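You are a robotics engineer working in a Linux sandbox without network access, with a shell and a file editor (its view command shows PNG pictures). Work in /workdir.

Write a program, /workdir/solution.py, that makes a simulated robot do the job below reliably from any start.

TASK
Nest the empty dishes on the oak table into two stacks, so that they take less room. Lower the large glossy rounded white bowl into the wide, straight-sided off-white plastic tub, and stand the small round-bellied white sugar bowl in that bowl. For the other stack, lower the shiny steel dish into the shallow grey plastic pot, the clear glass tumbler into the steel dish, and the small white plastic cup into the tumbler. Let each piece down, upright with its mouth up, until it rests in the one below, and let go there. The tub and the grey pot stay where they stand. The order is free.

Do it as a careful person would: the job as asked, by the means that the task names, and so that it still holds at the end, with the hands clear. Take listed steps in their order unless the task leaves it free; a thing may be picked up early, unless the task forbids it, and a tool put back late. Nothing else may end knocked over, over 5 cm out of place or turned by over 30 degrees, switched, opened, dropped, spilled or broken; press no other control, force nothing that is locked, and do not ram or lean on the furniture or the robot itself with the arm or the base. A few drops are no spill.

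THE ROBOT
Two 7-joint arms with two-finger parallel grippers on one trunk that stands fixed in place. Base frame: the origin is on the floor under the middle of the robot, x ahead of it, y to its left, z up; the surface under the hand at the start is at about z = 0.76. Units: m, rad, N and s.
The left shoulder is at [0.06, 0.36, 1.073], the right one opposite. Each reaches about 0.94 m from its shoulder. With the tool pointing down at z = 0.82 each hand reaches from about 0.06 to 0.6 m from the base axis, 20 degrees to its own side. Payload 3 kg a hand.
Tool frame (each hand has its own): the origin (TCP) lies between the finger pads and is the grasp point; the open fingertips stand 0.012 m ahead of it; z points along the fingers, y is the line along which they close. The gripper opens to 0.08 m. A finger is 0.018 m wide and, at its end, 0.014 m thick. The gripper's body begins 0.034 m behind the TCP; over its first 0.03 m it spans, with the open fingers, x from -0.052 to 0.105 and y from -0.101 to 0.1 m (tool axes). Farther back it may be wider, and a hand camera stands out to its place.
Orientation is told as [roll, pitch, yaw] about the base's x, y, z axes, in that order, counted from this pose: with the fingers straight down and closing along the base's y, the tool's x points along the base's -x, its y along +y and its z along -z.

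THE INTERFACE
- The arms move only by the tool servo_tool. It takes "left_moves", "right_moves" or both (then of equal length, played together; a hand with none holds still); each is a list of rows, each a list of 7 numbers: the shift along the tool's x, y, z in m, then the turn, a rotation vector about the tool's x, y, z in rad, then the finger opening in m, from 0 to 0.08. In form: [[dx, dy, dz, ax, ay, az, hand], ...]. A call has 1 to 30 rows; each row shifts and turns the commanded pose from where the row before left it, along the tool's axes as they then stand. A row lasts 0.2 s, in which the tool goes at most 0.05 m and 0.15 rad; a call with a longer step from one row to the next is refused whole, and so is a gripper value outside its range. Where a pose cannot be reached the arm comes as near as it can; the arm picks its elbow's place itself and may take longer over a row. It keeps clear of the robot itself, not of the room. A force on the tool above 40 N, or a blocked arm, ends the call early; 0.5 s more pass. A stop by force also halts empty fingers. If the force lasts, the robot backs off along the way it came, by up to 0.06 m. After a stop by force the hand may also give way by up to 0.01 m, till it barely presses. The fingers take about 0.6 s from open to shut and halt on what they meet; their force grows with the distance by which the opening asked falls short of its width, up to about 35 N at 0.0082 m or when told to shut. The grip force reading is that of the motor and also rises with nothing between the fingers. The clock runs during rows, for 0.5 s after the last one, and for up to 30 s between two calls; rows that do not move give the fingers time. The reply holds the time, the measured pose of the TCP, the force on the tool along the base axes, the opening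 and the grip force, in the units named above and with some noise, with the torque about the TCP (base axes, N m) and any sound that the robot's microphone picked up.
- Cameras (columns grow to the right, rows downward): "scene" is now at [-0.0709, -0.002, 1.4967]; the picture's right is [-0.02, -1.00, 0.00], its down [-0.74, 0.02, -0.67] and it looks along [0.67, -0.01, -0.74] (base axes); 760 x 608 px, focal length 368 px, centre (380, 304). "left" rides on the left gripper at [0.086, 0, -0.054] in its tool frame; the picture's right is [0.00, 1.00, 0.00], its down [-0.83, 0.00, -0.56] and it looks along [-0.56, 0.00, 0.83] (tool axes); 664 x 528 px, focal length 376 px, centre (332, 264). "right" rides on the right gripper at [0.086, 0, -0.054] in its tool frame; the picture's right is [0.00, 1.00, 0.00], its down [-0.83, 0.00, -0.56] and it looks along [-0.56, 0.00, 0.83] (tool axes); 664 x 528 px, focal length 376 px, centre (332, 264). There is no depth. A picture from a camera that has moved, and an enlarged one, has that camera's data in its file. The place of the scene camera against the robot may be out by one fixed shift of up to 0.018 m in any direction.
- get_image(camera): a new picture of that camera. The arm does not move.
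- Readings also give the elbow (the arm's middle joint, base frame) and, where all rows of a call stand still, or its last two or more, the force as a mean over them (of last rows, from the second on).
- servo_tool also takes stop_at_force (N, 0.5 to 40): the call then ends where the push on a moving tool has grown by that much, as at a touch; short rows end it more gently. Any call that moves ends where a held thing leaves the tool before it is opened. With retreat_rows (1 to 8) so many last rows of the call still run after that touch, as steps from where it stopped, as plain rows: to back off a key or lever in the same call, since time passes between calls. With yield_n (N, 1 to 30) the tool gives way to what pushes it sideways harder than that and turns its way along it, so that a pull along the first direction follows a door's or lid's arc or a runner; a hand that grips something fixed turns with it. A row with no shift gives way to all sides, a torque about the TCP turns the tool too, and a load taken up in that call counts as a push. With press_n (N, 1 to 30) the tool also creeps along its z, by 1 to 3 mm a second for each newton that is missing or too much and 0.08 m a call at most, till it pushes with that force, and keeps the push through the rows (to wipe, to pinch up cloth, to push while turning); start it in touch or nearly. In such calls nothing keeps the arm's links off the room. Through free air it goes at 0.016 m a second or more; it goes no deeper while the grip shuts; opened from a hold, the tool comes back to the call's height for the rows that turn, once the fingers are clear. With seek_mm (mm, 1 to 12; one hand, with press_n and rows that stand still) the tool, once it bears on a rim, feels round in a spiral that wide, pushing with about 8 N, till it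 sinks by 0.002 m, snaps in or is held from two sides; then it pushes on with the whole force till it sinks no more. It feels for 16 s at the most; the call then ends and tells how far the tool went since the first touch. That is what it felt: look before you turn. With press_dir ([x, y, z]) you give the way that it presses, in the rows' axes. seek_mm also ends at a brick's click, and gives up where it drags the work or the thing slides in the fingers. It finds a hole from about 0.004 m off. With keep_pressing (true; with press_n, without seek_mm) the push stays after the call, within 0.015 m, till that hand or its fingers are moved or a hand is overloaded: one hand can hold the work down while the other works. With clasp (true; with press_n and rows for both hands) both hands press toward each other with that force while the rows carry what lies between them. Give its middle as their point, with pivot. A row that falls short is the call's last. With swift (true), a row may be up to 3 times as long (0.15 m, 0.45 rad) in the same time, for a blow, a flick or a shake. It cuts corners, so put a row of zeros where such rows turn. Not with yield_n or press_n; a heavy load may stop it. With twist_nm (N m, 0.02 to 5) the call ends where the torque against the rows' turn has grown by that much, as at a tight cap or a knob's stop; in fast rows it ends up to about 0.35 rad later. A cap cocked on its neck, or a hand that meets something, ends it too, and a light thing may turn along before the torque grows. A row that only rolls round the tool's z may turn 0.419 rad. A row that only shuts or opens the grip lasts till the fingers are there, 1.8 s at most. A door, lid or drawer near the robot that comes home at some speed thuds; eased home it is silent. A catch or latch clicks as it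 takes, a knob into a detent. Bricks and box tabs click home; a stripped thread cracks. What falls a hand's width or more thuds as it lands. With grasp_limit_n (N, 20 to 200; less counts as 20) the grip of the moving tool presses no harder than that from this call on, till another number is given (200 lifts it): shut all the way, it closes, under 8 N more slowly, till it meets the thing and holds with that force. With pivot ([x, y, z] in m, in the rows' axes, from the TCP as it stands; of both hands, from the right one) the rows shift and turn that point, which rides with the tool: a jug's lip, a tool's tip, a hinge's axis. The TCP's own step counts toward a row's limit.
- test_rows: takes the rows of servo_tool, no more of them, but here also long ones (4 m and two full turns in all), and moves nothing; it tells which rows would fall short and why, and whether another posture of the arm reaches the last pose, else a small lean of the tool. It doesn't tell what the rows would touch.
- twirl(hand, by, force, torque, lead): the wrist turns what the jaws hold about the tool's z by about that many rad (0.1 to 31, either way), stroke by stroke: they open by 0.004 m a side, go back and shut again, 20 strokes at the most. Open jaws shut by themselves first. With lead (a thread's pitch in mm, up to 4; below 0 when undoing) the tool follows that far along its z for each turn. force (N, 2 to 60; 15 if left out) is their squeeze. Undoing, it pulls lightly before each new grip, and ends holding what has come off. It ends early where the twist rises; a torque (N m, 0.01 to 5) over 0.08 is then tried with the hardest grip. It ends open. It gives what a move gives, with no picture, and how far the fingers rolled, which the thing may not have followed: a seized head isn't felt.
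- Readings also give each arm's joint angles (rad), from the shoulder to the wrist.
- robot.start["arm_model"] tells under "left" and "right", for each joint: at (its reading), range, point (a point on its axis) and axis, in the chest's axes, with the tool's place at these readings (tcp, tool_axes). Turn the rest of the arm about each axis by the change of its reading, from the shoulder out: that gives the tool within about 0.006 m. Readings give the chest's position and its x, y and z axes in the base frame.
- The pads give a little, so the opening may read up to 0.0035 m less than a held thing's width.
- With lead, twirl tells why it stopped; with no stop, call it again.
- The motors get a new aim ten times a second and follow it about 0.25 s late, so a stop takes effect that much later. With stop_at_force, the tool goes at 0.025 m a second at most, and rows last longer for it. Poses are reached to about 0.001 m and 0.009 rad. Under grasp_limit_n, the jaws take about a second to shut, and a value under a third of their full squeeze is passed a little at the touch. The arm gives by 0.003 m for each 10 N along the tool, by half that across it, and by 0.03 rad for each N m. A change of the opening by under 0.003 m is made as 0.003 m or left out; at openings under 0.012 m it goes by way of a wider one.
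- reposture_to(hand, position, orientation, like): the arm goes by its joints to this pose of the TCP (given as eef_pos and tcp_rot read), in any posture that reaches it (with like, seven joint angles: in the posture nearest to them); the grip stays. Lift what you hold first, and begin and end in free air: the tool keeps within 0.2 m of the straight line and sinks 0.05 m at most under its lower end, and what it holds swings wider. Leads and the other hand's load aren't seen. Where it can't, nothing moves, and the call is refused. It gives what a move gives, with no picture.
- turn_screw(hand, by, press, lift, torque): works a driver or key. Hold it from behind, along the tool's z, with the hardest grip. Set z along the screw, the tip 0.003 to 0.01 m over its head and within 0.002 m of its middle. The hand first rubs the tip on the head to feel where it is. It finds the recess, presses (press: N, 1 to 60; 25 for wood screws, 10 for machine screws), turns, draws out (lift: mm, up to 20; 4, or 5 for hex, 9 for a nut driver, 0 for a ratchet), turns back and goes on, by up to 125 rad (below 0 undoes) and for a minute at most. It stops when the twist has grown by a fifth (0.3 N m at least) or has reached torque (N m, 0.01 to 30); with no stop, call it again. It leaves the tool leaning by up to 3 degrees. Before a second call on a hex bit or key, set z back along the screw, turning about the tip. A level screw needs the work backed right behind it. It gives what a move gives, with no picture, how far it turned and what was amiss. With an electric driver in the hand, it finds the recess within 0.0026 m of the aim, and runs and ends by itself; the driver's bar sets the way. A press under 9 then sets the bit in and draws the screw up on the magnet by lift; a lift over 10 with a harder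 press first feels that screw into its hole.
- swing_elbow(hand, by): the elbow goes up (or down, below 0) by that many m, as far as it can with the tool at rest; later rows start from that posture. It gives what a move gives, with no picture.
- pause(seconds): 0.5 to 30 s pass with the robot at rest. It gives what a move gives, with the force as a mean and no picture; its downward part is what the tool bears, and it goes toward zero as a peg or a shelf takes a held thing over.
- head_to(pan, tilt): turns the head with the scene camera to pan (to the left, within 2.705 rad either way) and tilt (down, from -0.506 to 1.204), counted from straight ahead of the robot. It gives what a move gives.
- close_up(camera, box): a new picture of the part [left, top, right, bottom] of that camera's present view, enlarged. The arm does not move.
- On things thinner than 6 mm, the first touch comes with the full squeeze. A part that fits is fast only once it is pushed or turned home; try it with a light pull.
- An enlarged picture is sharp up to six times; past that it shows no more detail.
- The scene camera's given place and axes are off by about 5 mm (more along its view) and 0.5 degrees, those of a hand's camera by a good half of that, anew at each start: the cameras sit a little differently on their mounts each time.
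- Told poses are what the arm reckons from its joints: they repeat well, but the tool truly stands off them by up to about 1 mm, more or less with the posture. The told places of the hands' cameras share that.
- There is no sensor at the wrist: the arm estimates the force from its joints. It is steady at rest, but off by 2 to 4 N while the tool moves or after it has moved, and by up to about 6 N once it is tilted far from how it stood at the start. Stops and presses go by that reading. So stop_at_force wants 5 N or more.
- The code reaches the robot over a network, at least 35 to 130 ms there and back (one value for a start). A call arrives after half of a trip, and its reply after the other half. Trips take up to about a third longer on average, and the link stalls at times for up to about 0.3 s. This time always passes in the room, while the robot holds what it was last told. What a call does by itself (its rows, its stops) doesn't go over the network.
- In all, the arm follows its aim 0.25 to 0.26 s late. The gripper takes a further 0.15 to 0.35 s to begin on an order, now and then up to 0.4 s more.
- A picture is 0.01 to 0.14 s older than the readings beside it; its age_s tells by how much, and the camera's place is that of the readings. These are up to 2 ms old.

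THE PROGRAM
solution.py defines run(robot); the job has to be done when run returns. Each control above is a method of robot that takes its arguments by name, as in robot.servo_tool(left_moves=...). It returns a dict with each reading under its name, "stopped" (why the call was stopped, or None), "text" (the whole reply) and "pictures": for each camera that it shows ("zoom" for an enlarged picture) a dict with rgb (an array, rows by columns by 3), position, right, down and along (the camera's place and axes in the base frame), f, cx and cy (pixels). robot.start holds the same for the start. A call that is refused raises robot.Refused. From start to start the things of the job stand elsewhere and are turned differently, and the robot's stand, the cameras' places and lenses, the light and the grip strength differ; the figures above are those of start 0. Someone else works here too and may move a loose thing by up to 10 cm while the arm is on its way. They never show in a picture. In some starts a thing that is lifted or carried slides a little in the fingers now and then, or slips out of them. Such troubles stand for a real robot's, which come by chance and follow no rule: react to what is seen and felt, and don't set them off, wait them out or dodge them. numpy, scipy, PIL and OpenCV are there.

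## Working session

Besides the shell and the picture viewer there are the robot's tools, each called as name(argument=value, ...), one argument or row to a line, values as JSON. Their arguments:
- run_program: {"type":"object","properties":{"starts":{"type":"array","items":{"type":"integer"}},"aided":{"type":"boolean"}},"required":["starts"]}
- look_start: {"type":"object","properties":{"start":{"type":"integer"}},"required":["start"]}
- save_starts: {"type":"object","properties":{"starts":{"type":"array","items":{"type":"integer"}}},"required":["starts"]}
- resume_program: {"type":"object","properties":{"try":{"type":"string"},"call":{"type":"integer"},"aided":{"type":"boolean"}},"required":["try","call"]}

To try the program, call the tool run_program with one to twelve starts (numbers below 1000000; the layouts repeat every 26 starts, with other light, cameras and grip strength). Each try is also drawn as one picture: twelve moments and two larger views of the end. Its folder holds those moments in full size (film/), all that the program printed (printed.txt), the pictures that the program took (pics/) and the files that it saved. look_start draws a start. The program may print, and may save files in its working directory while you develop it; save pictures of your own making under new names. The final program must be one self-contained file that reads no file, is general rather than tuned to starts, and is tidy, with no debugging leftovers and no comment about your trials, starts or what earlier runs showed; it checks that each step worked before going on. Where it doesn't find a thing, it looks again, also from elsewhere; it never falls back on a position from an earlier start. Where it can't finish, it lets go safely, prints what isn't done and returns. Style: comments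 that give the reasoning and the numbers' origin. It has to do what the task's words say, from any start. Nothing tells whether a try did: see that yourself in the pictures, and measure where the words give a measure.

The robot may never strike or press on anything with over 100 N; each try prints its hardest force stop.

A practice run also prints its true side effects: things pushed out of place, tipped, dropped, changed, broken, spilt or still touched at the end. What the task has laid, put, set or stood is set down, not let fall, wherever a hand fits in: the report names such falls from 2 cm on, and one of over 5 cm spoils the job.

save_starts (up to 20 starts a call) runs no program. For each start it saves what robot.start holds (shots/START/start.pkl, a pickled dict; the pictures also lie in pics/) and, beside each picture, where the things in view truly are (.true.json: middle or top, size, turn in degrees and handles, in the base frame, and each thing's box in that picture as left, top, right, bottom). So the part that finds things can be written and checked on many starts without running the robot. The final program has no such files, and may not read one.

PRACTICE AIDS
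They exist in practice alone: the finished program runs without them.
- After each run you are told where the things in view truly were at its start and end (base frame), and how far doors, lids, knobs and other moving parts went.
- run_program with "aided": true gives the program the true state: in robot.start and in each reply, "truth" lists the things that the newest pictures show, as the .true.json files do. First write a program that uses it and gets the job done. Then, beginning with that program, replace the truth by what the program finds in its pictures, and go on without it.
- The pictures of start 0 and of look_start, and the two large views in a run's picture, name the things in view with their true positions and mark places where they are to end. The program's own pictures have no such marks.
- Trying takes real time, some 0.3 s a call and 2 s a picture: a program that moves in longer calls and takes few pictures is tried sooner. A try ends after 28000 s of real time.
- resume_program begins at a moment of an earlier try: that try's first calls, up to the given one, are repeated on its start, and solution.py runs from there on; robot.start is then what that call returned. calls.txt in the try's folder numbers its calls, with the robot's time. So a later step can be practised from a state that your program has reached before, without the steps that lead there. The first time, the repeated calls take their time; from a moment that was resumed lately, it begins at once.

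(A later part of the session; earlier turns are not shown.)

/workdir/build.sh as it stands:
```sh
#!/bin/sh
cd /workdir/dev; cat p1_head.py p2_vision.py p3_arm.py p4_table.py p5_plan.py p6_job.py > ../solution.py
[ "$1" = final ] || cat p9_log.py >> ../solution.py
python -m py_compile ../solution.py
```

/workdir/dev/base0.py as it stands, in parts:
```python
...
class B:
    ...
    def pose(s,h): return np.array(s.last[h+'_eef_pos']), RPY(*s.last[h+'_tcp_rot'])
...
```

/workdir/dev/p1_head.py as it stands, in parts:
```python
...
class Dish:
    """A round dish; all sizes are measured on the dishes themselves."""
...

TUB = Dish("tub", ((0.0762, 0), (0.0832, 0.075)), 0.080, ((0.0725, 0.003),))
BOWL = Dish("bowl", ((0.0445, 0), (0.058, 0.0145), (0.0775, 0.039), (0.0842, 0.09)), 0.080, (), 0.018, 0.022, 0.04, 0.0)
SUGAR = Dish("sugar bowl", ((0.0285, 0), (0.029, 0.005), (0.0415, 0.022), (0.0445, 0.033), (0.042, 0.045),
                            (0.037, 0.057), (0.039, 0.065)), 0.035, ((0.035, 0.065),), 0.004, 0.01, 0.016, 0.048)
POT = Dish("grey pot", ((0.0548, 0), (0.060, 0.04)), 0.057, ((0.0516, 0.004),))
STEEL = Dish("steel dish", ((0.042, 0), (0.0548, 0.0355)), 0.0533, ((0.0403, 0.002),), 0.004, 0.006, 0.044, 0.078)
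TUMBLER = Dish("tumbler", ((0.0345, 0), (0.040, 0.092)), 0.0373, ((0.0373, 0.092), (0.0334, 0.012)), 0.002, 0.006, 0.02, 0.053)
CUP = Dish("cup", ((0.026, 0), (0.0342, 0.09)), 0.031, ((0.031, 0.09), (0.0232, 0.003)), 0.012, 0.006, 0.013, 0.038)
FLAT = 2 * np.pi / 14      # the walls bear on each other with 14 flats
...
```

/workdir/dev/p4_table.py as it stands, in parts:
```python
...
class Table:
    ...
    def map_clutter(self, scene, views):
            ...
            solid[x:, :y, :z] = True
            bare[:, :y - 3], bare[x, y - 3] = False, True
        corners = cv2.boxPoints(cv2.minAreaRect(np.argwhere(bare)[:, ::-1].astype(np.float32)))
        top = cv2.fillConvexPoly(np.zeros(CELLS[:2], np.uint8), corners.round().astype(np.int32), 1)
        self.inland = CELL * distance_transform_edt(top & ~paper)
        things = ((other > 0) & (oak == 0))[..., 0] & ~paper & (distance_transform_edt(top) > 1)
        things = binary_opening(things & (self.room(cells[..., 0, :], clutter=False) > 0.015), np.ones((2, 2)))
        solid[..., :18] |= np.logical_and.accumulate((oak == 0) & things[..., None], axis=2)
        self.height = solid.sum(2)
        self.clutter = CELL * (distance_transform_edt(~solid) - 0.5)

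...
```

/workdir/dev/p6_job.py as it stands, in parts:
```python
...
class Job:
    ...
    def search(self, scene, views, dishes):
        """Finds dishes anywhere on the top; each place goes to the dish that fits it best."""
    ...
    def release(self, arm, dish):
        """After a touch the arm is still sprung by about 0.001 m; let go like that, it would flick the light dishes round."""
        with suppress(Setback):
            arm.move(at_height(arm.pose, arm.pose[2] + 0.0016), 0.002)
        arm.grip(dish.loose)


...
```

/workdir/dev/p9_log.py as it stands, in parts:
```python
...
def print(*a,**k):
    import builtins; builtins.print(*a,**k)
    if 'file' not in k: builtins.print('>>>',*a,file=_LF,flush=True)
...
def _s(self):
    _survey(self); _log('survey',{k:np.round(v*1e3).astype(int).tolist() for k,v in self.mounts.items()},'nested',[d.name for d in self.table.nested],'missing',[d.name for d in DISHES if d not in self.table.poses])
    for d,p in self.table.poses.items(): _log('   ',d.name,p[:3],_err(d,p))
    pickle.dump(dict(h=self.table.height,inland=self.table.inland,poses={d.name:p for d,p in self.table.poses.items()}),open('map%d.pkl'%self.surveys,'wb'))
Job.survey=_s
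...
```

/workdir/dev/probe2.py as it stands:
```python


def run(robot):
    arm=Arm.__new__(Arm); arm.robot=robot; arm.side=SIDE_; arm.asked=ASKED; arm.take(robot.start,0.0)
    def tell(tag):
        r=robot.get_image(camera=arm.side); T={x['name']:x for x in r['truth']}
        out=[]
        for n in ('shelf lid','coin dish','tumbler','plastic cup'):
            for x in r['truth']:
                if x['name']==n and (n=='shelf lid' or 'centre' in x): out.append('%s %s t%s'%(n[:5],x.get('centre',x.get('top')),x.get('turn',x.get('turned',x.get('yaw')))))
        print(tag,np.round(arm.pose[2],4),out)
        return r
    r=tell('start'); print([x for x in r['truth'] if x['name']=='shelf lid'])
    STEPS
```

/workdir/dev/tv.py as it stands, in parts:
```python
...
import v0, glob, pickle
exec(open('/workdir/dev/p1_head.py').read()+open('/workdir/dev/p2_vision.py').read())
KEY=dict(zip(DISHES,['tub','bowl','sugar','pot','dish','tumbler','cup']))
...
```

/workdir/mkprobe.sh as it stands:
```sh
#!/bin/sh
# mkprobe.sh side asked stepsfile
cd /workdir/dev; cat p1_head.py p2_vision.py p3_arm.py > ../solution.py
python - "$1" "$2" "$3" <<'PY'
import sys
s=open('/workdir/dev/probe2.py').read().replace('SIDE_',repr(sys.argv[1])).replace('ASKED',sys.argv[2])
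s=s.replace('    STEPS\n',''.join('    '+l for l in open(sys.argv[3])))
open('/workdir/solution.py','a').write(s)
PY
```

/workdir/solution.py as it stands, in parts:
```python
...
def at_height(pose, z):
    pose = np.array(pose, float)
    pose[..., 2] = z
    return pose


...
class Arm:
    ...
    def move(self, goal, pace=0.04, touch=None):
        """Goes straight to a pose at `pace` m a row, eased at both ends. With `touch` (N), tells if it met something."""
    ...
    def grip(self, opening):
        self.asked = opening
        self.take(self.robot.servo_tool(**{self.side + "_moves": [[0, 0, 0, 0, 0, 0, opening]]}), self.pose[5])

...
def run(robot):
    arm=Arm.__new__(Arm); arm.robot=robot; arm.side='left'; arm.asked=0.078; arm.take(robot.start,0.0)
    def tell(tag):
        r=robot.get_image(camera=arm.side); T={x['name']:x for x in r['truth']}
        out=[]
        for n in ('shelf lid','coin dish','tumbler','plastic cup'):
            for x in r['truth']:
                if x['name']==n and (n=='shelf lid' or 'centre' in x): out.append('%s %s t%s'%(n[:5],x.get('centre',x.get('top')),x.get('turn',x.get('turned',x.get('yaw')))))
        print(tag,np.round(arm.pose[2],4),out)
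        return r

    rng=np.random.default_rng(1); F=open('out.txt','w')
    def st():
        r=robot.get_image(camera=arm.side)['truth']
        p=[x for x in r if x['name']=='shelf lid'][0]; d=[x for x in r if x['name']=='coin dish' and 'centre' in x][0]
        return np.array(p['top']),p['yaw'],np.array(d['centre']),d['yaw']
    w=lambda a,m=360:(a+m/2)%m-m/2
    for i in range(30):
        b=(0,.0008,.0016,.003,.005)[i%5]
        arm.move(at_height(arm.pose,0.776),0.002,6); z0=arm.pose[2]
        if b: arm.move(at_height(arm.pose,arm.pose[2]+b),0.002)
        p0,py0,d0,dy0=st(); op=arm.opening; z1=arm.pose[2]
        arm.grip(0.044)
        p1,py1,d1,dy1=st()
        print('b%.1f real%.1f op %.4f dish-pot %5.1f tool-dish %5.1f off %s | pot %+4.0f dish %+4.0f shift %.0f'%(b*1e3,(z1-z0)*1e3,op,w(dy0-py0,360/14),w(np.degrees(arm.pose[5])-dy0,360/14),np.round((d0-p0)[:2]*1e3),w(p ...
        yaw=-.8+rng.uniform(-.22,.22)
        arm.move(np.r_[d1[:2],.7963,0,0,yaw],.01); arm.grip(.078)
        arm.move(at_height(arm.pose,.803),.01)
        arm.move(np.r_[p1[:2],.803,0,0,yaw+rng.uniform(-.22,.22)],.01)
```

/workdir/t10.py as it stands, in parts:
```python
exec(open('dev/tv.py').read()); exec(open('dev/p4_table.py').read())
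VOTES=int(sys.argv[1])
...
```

resume_program(
  try="017_start220",
  call=93,
  aided=true,
)

```text
start 220: the program ran to its end; ended at 603 s after 264 calls; force stops 2, the hardest at 40 N; side effects: shelf lid was pushed out of place; coin dish is still touched; picture: runs/020_start220/film.png
truly, at the start (base frame, m): bowl middle [0.552, -0.207, 0.805], turned 80.0 degrees; white tub top [0.479, -0.49, 0.763], turned -90.0 degrees; sugar bowl middle [0.791, -0.139, 0.792], turned -179.0 degrees; desk bowl top [0.552, -0.207, 0.764], turned 80.0 degrees; coin dish middle [0.651, 0.221, 0.778], turned -154.0 degrees; shelf lid top [0.678, 0.027, 0.764], turned 23.0 degrees; tumbler middle [0.486, 0.073, 0.806], turned -25.0 degrees; coin dish top [0.651, 0.221, 0.762], turned -154.0 degrees; plastic cup middle [0.327, 0.0, 0.805], turned 142.0 degrees; shelf tumbler top [0.486, 0.073, 0.772], turned -25.0 degrees; cleaner bottle middle [0.711, -0.351, 0.84], turned -80.0 degrees; screwdriver middle [0.348, -0.365, 0.768], turned -86.0 degrees; plastic tub middle [0.479, -0.49, 0.798], turned -90.0 degrees; silver tinsel bag middle [0.694, -0.464, 0.817]; paper sheet middle [0.343, -0.291, 0.76], its own corners [[0.26, -0.443, 0.76], [0.44, -0.435, 0.76], [0.427, -0.139, 0.764], [0.247, -0.146, 0.76]], 100% lying open; small speaker middle [0.62, -0.558, 0.815], turned -90.0 degrees
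truly, at the end (base frame, m): bowl middle [0.475, -0.487, 0.824], turned 90.0 degrees; white tub top [0.475, -0.486, 0.763], turned -90.0 degrees; sugar bowl middle [0.475, -0.487, 0.815], turned -179.0 degrees; desk bowl top [0.475, -0.487, 0.782], turned 90.0 degrees; coin dish middle [0.695, 0.007, 0.789], turned -107.0 degrees; shelf lid top [0.695, 0.007, 0.764], turned -25.0 degrees; tumbler middle [0.486, 0.073, 0.806], turned -25.0 degrees; coin dish top [0.695, 0.007, 0.773], turned -107.0 degrees; plastic cup middle [0.327, 0.0, 0.805], turned 142.0 degrees; plastic pot middle [0.695, 0.007, 0.78], turned -25.0 degrees; paper note middle [0.97, 0.135, 0.76], its own corners [[0.889, 0.177, 0.76], [0.904, 0.073, 0.76], [1.051, 0.093, 0.76], [1.036, 0.197, 0.76]], 100% lying open; cleaner bottle middle [0.711, -0.351, 0.84], turned -80.0 degrees; packing chip bag middle [1.075, -0.055, 0.81]; glue bottle middle [0.991, -0.251, 0.81], turned -90.0 degrees; plastic tub middle [0.475, -0.486, 0.798], turned -90.0 degrees; screwdriver middle [0.348, -0.365, 0.768], turned -86.0 degrees
```

```bash
cd /workdir && sort runs/020_start220/out.txt
```

```text
b0.0 real0.0 op 0.0663 dish-pot   4.0 tool-dish   4.4 off [1. 0.] | pot  +21 dish  +12 shift 1
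b0.0 real0.0 op 0.0666 dish-pot  11.6 tool-dish  -5.0 off [0. 1.] | pot  -14 dish  -11 shift 6
b0.0 real0.0 op 0.0678 dish-pot   2.9 tool-dish   3.0 off [-1.  1.] | pot   +1 dish   +5 shift 1
b0.0 real0.0 op 0.0678 dish-pot   6.0 tool-dish   3.2 off [ 1. -1.] | pot   +1 dish   +5 shift 2
b0.0 real0.0 op 0.0681 dish-pot   1.0 tool-dish   1.6 off [1. 0.] | pot   +0 dish   +0 shift 0
b0.0 real0.0 op 0.0684 dish-pot  12.6 tool-dish  -5.5 off [ 0. -1.] | pot  -16 dish  -14 shift 2
b0.8 real0.5 op 0.0660 dish-pot   5.6 tool-dish   4.9 off [0. 1.] | pot   +1 dish   +0 shift 1
b0.8 real0.5 op 0.0672 dish-pot   7.0 tool-dish  -8.1 off [0. 0.] | pot   -1 dish   -1 shift 1
b0.8 real0.5 op 0.0675 dish-pot   2.0 tool-dish  -7.2 off [-1.  0.] | pot   +0 dish   +0 shift 0
b0.8 real0.5 op 0.0675 dish-pot -12.9 tool-dish   3.8 off [0. 0.] | pot   +0 dish   +3 shift 1
b0.8 real0.6 op 0.0681 dish-pot   4.0 tool-dish  -7.1 off [ 1. -1.] | pot   +0 dish   -1 shift 1
b0.8 real0.6 op 0.0684 dish-pot  -3.1 tool-dish  -3.4 off [ 0. -1.] | pot   +0 dish   -2 shift 0
b1.6 real0.8 op 0.0681 dish-pot  11.0 tool-dish   6.3 off [0. 0.] | pot  +17 dish  +23 shift 5
b1.6 real1.2 op 0.0678 dish-pot  -1.9 tool-dish   6.6 off [0. 0.] | pot   +0 dish   +0 shift 1
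b1.6 real1.3 op 0.0675 dish-pot -11.1 tool-dish -11.5 off [0. 0.] | pot   +0 dish   +0 shift 0
b1.6 real1.3 op 0.0684 dish-pot  -7.7 tool-dish  -1.7 off [ 1. -1.] | pot   +0 dish   -1 shift 1
b1.6 real1.4 op 0.0678 dish-pot -10.7 tool-dish  -7.2 off [-1. -1.] | pot   +0 dish   -1 shift 0
b1.6 real1.7 op 0.0672 dish-pot  12.6 tool-dish  -8.6 off [-1. -1.] | pot   +0 dish   -1 shift 0
b3.0 real2.6 op 0.0681 dish-pot -12.9 tool-dish  -0.7 off [0. 0.] | pot   +0 dish   +1 shift 0
b3.0 real2.7 op 0.0672 dish-pot -10.7 tool-dish  -7.6 off [0. 1.] | pot   +0 dish   +0 shift 0
b3.0 real2.8 op 0.0672 dish-pot  -3.1 tool-dish  10.4 off [0. 1.] | pot   +0 dish   +0 shift 0
b3.0 real2.9 op 0.0681 dish-pot -11.1 tool-dish   1.0 off [0. 0.] | pot   +0 dish   +0 shift 0
b3.0 real3.0 op 0.0684 dish-pot  -5.7 tool-dish  -5.6 off [0. 1.] | pot  -58 dish  -20 shift 3
b3.0 real3.3 op 0.0687 dish-pot  -9.7 tool-dish   0.6 off [0. 0.] | pot   +0 dish   +0 shift 0
b5.0 real4.4 op 0.0678 dish-pot -12.7 tool-dish  -2.1 off [0. 0.] | pot   +0 dish   -1 shift 0
b5.0 real4.5 op 0.0678 dish-pot -12.7 tool-dish   7.3 off [-1. -1.] | pot   +0 dish   +1 shift 0
b5.0 real4.7 op 0.0675 dish-pot  -2.1 tool-dish  11.0 off [-1.  0.] | pot   +0 dish   +0 shift 0
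b5.0 real4.8 op 0.0687 dish-pot   1.6 tool-dish  -2.4 off [-1.  0.] | pot   +0 dish   -1 shift 0
b5.0 real5.1 op 0.0678 dish-pot  -5.1 tool-dish  -7.4 off [1. 0.] | pot   +0 dish   -1 shift 0
b5.0 real5.5 op 0.0687 dish-pot  -2.9 tool-dish  -0.3 off [ 0. -1.] | pot   +0 dish   +0 shift 0
```

```bash
cd /workdir
cat > /tmp/st.py <<'EOF'
rng=np.random.default_rng(1); F=open('out.txt','w')
def st():
    r=robot.get_image(camera=arm.side)['truth']
    p=[x for x in r if x['name']=='shelf lid'][0]; d=[x for x in r if x['name']=='coin dish' and 'centre' in x][0]
    return np.array(p['top']),p['yaw'],np.array(d['centre']),d['yaw']
w=lambda a,m=360:(a+m/2)%m-m/2
arm.move(at_height(arm.pose,0.776),0.002,6); arm.move(at_height(arm.pose,arm.pose[2]+.001),0.002); arm.grip(.044); p1,py1,d1,dy1=st()
for i in range(40):
    ask=(.068,.070,.072,.078)[i%4]; want=rng.choice([-1,1])*rng.uniform(4,6.5)
    yaw=np.radians(-46+w(dy1+want+46,360/14))
    arm.move(np.r_[d1[:2],.7963,0,0,yaw],.01); arm.grip(ask); op0=arm.opening
    arm.move(at_height(arm.pose,.803),.01); _,_,dl,_=st()
    arm.move(np.r_[arm.pose[:2]+p1[:2]-dl[:2],.803,0,0,yaw],.01)
    arm.move(at_height(arm.pose,0.776),0.002,6); z0=arm.pose[2]
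    arm.move(at_height(arm.pose,arm.pose[2]+.0016),0.002)
    p0,py0,d0,dy0=st(); op=arm.opening; z1=arm.pose[2]
    arm.grip(0.044)
    p1,py1,d1,dy1=st()
    print('ask %.3f op %.4f %.4f lifted %.0f td %5.1f | pot %+4.0f dish %+4.0f'%(ask,op0,op,(dl[2]-.782)*1e3,w(np.degrees(arm.pose[5])-dy0,360/14),w(py1-py0),w(dy1-dy0)),file=F,flush=True)
EOF
./mkprobe.sh left 0.078 /tmp/st.py; sed -i "s/^    r=tell('start').*$//" solution.py
```

```text
(no output)
```

resume_program(
  try="017_start220",
  call=93,
  aided=true,
)

```text
start 220: the program ran to its end; ended at 740 s after 404 calls; force stops 0; side effects: none; picture: runs/021_start220/film.png
truly, at the start (base frame, m): bowl middle [0.552, -0.207, 0.805], turned 80.0 degrees; white tub top [0.479, -0.49, 0.763], turned -90.0 degrees; sugar bowl middle [0.791, -0.139, 0.792], turned -179.0 degrees; desk bowl top [0.552, -0.207, 0.764], turned 80.0 degrees; coin dish middle [0.651, 0.221, 0.778], turned -154.0 degrees; shelf lid top [0.678, 0.027, 0.764], turned 23.0 degrees; tumbler middle [0.486, 0.073, 0.806], turned -25.0 degrees; coin dish top [0.651, 0.221, 0.762], turned -154.0 degrees; plastic cup middle [0.327, 0.0, 0.805], turned 142.0 degrees; shelf tumbler top [0.486, 0.073, 0.772], turned -25.0 degrees; cleaner bottle middle [0.711, -0.351, 0.84], turned -80.0 degrees; screwdriver middle [0.348, -0.365, 0.768], turned -86.0 degrees; plastic tub middle [0.479, -0.49, 0.798], turned -90.0 degrees; silver tinsel bag middle [0.694, -0.464, 0.817]; paper sheet middle [0.343, -0.291, 0.76], its own corners [[0.26, -0.443, 0.76], [0.44, -0.435, 0.76], [0.427, -0.139, 0.764], [0.247, -0.146, 0.76]], 100% lying open; small speaker middle [0.62, -0.558, 0.815], turned -90.0 degrees
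truly, at the end (base frame, m): bowl middle [0.475, -0.487, 0.824], turned 90.0 degrees; white tub top [0.475, -0.486, 0.763], turned -90.0 degrees; sugar bowl middle [0.475, -0.487, 0.815], turned -179.0 degrees; desk bowl top [0.475, -0.487, 0.782], turned 90.0 degrees; coin dish middle [0.675, 0.027, 0.782], turned -115.0 degrees; shelf lid top [0.674, 0.027, 0.764], turned 25.0 degrees; tumbler middle [0.486, 0.073, 0.806], turned -25.0 degrees; coin dish top [0.675, 0.027, 0.766], turned -115.0 degrees; plastic cup middle [0.327, 0.0, 0.805], turned 142.0 degrees; plastic pot middle [0.674, 0.027, 0.78], turned 25.0 degrees; paper note middle [0.97, 0.135, 0.76], its own corners [[0.889, 0.177, 0.76], [0.904, 0.073, 0.76], [1.051, 0.093, 0.76], [1.036, 0.197, 0.76]], 100% lying open; cleaner bottle middle [0.711, -0.351, 0.84], turned -80.0 degrees; plastic tub middle [0.475, -0.486, 0.798], turned -90.0 degrees; packing chip bag middle [1.075, -0.055, 0.81]; screwdriver middle [0.348, -0.365, 0.768], turned -86.0 degrees; glue bottle middle [0.991, -0.251, 0.81], turned -90.0 degrees
```

```bash
cd /workdir && sort runs/021_start220/out.txt
```

```text
ask 0.068 op 0.0633 0.0633 lifted 7 td  -5.2 | pot   +0 dish   -1
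ask 0.068 op 0.0633 0.0636 lifted 7 td  -7.2 | pot   +0 dish   +0
ask 0.068 op 0.0636 0.0636 lifted 7 td   6.0 | pot   +0 dish   +0
ask 0.068 op 0.0636 0.0636 lifted 7 td  -4.1 | pot   +0 dish   +0
ask 0.068 op 0.0636 0.0636 lifted 7 td  -4.4 | pot   +0 dish   +0
ask 0.068 op 0.0639 0.0639 lifted 6 td   4.3 | pot   +1 dish   +1
ask 0.068 op 0.0639 0.0639 lifted 6 td  -4.7 | pot   +0 dish   +0
ask 0.068 op 0.0639 0.0639 lifted 6 td  -6.2 | pot   -1 dish   +0
ask 0.068 op 0.0639 0.0639 lifted 7 td   4.7 | pot   +0 dish   -1
ask 0.068 op 0.0639 0.0639 lifted 7 td  -4.5 | pot   +0 dish   +0
ask 0.070 op 0.0639 0.0639 lifted 7 td  -4.8 | pot   +0 dish   -1
ask 0.070 op 0.0642 0.0642 lifted 7 td  -5.0 | pot   +0 dish   +0
ask 0.070 op 0.0642 0.0642 lifted 8 td  -5.8 | pot   +0 dish   +0
ask 0.070 op 0.0642 0.0645 lifted 7 td   4.4 | pot   +0 dish   +0
ask 0.070 op 0.0642 0.0645 lifted 7 td   5.3 | pot   +0 dish   +1
ask 0.070 op 0.0645 0.0645 lifted 6 td   5.1 | pot   +1 dish   +0
ask 0.070 op 0.0645 0.0645 lifted 6 td  -4.7 | pot   +0 dish   +0
ask 0.070 op 0.0645 0.0645 lifted 7 td   5.5 | pot   +0 dish   +0
ask 0.070 op 0.0645 0.0645 lifted 7 td   5.9 | pot   +0 dish   +0
ask 0.070 op 0.0645 0.0645 lifted 7 td  -6.0 | pot   +0 dish   -1
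ask 0.072 op 0.0648 0.0648 lifted 7 td   5.1 | pot   +0 dish   +0
ask 0.072 op 0.0648 0.0648 lifted 8 td  -4.2 | pot   +0 dish   +0
ask 0.072 op 0.0648 0.0651 lifted 8 td   4.4 | pot   +3 dish  +10
ask 0.072 op 0.0651 0.0651 lifted 6 td  -4.9 | pot   +0 dish   +0
ask 0.072 op 0.0651 0.0651 lifted 7 td  -4.6 | pot   +0 dish   +0
ask 0.072 op 0.0651 0.0651 lifted 7 td  -5.2 | pot   +0 dish   +0
ask 0.072 op 0.0651 0.0651 lifted 8 td   4.0 | pot   +1 dish  +11
ask 0.072 op 0.0654 0.0654 lifted 7 td   4.6 | pot   +2 dish   +7
ask 0.072 op 0.0654 0.0654 lifted 7 td   6.1 | pot   +0 dish   +0
ask 0.072 op 0.0657 0.0657 lifted 7 td  -5.9 | pot   +0 dish   +0
ask 0.078 op 0.0657 0.0660 lifted 7 td  -5.3 | pot   +0 dish   -1
ask 0.078 op 0.0660 0.0663 lifted 8 td  -5.4 | pot  -16 dish  -12
ask 0.078 op 0.0663 0.0663 lifted 7 td   4.3 | pot   +9 dish  +13
ask 0.078 op 0.0666 0.0669 lifted 7 td   5.2 | pot  +11 dish  +13
ask 0.078 op 0.0666 0.0669 lifted 7 td  -4.7 | pot  -15 dish  -18
ask 0.078 op 0.0672 0.0672 lifted 8 td   4.9 | pot  +21 dish  +15
ask 0.078 op 0.0678 0.0681 lifted 7 td   6.0 | pot   +1 dish   +7
ask 0.078 op 0.0678 0.0684 lifted 8 td   6.2 | pot  +37 dish  +14
ask 0.078 op 0.0681 0.0684 lifted 7 td  -5.6 | pot  -41 dish  -17
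ask 0.078 op 0.0684 0.0687 lifted 7 td  -6.4 | pot  -35 dish  -15
```

```bash
cd /workdir
python - <<'EOF'
import glob,re,collections
D=collections.defaultdict(list)
for f in sorted(glob.glob('runs/01[5-7]*/log.txt')):
    cur=None
    for l in open(f):
        m=re.search(r'ROUTE (\w+).*?(left|right) \[(.*?)\]',l)
        if m: cur=(m[1],abs(float(m[3].split()[1])))
        m=re.search(r'grip (\S+) -> (\S+)',l)
        if m and cur and float(m[1]) in (0.078,.053,.048,.038): D[cur].append(float(m[2])*1e3)
for k in sorted(D): print(k,sorted(round(x,1) for x in D[k]))
EOF
```

```text
('cup', 0.0) [29.9, 30.1, 30.3, 30.4, 30.6, 30.6, 30.7, 30.9, 31.0, 31.0, 31.0, 31.2, 31.2, 31.5, 31.5, 31.6, 31.9]
('cup', 0.38) [31.0]
('steel', 0.0) [64.4, 65.0, 65.1, 66.0, 66.0, 66.1, 66.3, 66.6, 66.7, 66.7, 67.4, 68.0, 68.2, 68.4]
('steel', 0.2) [67.9, 68.9]
('steel', 0.38) [67.8, 68.0]
('sugar', 0.0) [39.0, 39.1, 39.3, 39.3, 39.6, 39.6, 39.8, 39.8, 39.8, 39.9, 40.0, 40.0, 40.3, 40.3, 40.3, 40.5]
('sugar', 0.2) [38.9, 40.0]
('sugar', 0.38) [38.4, 38.7]
('sugar', 0.55) [38.2, 38.2, 38.9]
('tumbler', 0.0) [42.9, 43.3, 43.5, 43.7, 43.7, 43.9, 44.2, 44.2, 44.2, 44.5, 44.5, 44.6, 44.6, 44.7, 44.7, 44.9, 45.0]
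('tumbler', 0.38) [44.0, 45.2]
```

```bash
cd /workdir && python - <<'EOF'
s=open('/tmp/st.py').read()
s=s.replace("range(40)","range(30)").replace("ask=(.068,.070,.072,.078)[i%4]","ask=.069").replace("rng.uniform(4,6.5)","rng.uniform(3,7)")
s=s.replace("    arm.move(at_height(arm.pose,arm.pose[2]+.0016),0.002)\n","")
s=s.replace("np.r_[d1[:2],.7963,0,0,yaw]","np.r_[d1[:2],.7963+rng.uniform(-.0015,.001),0,0,yaw]")
open('/tmp/st.py','w').write(s)
EOF
./mkprobe.sh left 0.078 /tmp/st.py; sed -i "s/^    r=tell('start').*$//" solution.py
```

```text
(no output)
```

resume_program(
  try="017_start220",
  call=93,
  aided=true,
)

```text
start 220: the program ran to its end; ended at 568 s after 274 calls; force stops 0; side effects: none; picture: runs/022_start220/film.png
truly, at the start (base frame, m): bowl middle [0.552, -0.207, 0.805], turned 80.0 degrees; white tub top [0.479, -0.49, 0.763], turned -90.0 degrees; sugar bowl middle [0.791, -0.139, 0.792], turned -179.0 degrees; desk bowl top [0.552, -0.207, 0.764], turned 80.0 degrees; coin dish middle [0.651, 0.221, 0.778], turned -154.0 degrees; shelf lid top [0.678, 0.027, 0.764], turned 23.0 degrees; tumbler middle [0.486, 0.073, 0.806], turned -25.0 degrees; coin dish top [0.651, 0.221, 0.762], turned -154.0 degrees; plastic cup middle [0.327, 0.0, 0.805], turned 142.0 degrees; shelf tumbler top [0.486, 0.073, 0.772], turned -25.0 degrees; cleaner bottle middle [0.711, -0.351, 0.84], turned -80.0 degrees; screwdriver middle [0.348, -0.365, 0.768], turned -86.0 degrees; plastic tub middle [0.479, -0.49, 0.798], turned -90.0 degrees; silver tinsel bag middle [0.694, -0.464, 0.817]; paper sheet middle [0.343, -0.291, 0.76], its own corners [[0.26, -0.443, 0.76], [0.44, -0.435, 0.76], [0.427, -0.139, 0.764],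 [0.247, -0.146, 0.76]], 100% lying open; small speaker middle [0.62, -0.558, 0.815], turned -90.0 degrees
truly, at the end (base frame, m): bowl middle [0.475, -0.487, 0.824], turned 90.0 degrees; white tub top [0.475, -0.486, 0.763], turned -90.0 degrees; sugar bowl middle [0.475, -0.487, 0.815], turned -179.0 degrees; desk bowl top [0.475, -0.487, 0.782], turned 90.0 degrees; coin dish middle [0.68, 0.027, 0.782], turned -153.0 degrees; shelf lid top [0.681, 0.026, 0.764], turned 35.0 degrees; tumbler middle [0.486, 0.073, 0.806], turned -25.0 degrees; coin dish top [0.68, 0.027, 0.766], turned -153.0 degrees; plastic cup middle [0.327, 0.0, 0.805], turned 142.0 degrees; plastic pot middle [0.681, 0.026, 0.78], turned 35.0 degrees; paper note middle [0.97, 0.135, 0.76], its own corners [[0.889, 0.177, 0.76], [0.904, 0.073, 0.76], [1.051, 0.093, 0.76], [1.036, 0.197, 0.76]], 100% lying open; cleaner bottle middle [0.711, -0.351, 0.84], turned -80.0 degrees; plastic tub middle [0.475, -0.486, 0.798], turned -90.0 degrees; packing chip bag middle [1.075, -0.055, 0.81]; screwdriver middle [0.348, -0.365, 0.768], turned -86.0 degrees; glue bottle middle [0.991, -0.251, 0.81], turned -90.0 degrees
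```

```bash
cd /workdir && cut -c11- runs/022_start220/out.txt | sort | awk '{print $2,$7,"pot",$10,"dish",$12}' | paste - - -
```

```text
0.0633 5.0 pot +0 dish +0	0.0633 5.1 pot +0 dish +1	0.0633 -5.4 pot +0 dish +0
0.0633 -3.3 pot -2 dish -7	0.0633 -7.6 pot +0 dish +0	0.0636 3.6 pot +0 dish +0
0.0636 -4.1 pot +0 dish +0	0.0636 -6.0 pot +0 dish -1	0.0636 5.5 pot +0 dish +0
0.0639 5.1 pot +0 dish +1	0.0639 6.1 pot +0 dish +0	0.0639 6.2 pot +0 dish +0
0.0639 -3.7 pot -2 dish -5	0.0639 -6.3 pot +0 dish +0	0.0639 -3.7 pot -1 dish -2
0.0639 -6.2 pot +0 dish -1	0.0639 4.9 pot +0 dish +1	0.0639 -3.7 pot -6 dish -7
0.0642 7.0 pot +0 dish +0	0.0642 3.9 pot +0 dish +1	0.0642 -6.0 pot +0 dish -1
0.0642 2.9 pot +0 dish +2	0.0642 3.4 pot +0 dish +0	0.0642 6.3 pot +0 dish +0
0.0642 6.7 pot +0 dish +0	0.0642 -6.2 pot +0 dish +0	0.0645 3.2 pot +0 dish +1
0.0645 -6.3 pot +0 dish +0	0.0648 -5.3 pot +0 dish +0	0.0648 2.8 pot +0 dish +1
```

```bash
cd /workdir && python - <<'EOF'
def edit(p,*pairs):
    s=open(p).read()
    for a,b in pairs:
        assert s.count(a)==1,(p,s.count(a),a); s=s.replace(a,b)
    open(p,'w').write(s)
edit('dev/p1_head.py',
 ("0.004, 0.01, 0.016, 0.048)","0.004, 0.01, 0.016, 0.045)"),
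 ("0.004, 0.006, 0.044, 0.078)","0.004, 0.006, 0.044, 0.0685)"),
 ("0.002, 0.006, 0.02, 0.053)","0.002, 0.006, 0.02, 0.05)"),
 ("0.012, 0.006, 0.013, 0.038)","0.012, 0.006, 0.013, 0.036)"),
 ("TUB = Dish(","""# The small dishes are held from inside, with an opening about 0.005 m over their width there (some 20 N). Spread
# harder, the pads bite into a thin wall and flick the dish round as they let go.
TUB = Dish("""))
edit('dev/p4_table.py',("        self.height = solid.sum(2)\n",""))
edit('dev/p9_log.py',("h=self.table.height","h=(self.table.clutter<0).sum(2)"))
edit('dev/p6_job.py',
 ('''"""After a touch the arm is still sprung by about 0.001 m; let go like that, it would flick the light dishes round."""''',
  '''"""After a touch the arm is still sprung by about 0.001 m; that is taken back first, so it doesn't press on the dish."""'''),
 ("arm.pose[2] + 0.0016","arm.pose[2] + 0.001"))
EOF
./build.sh && echo built
```

```text
built
```

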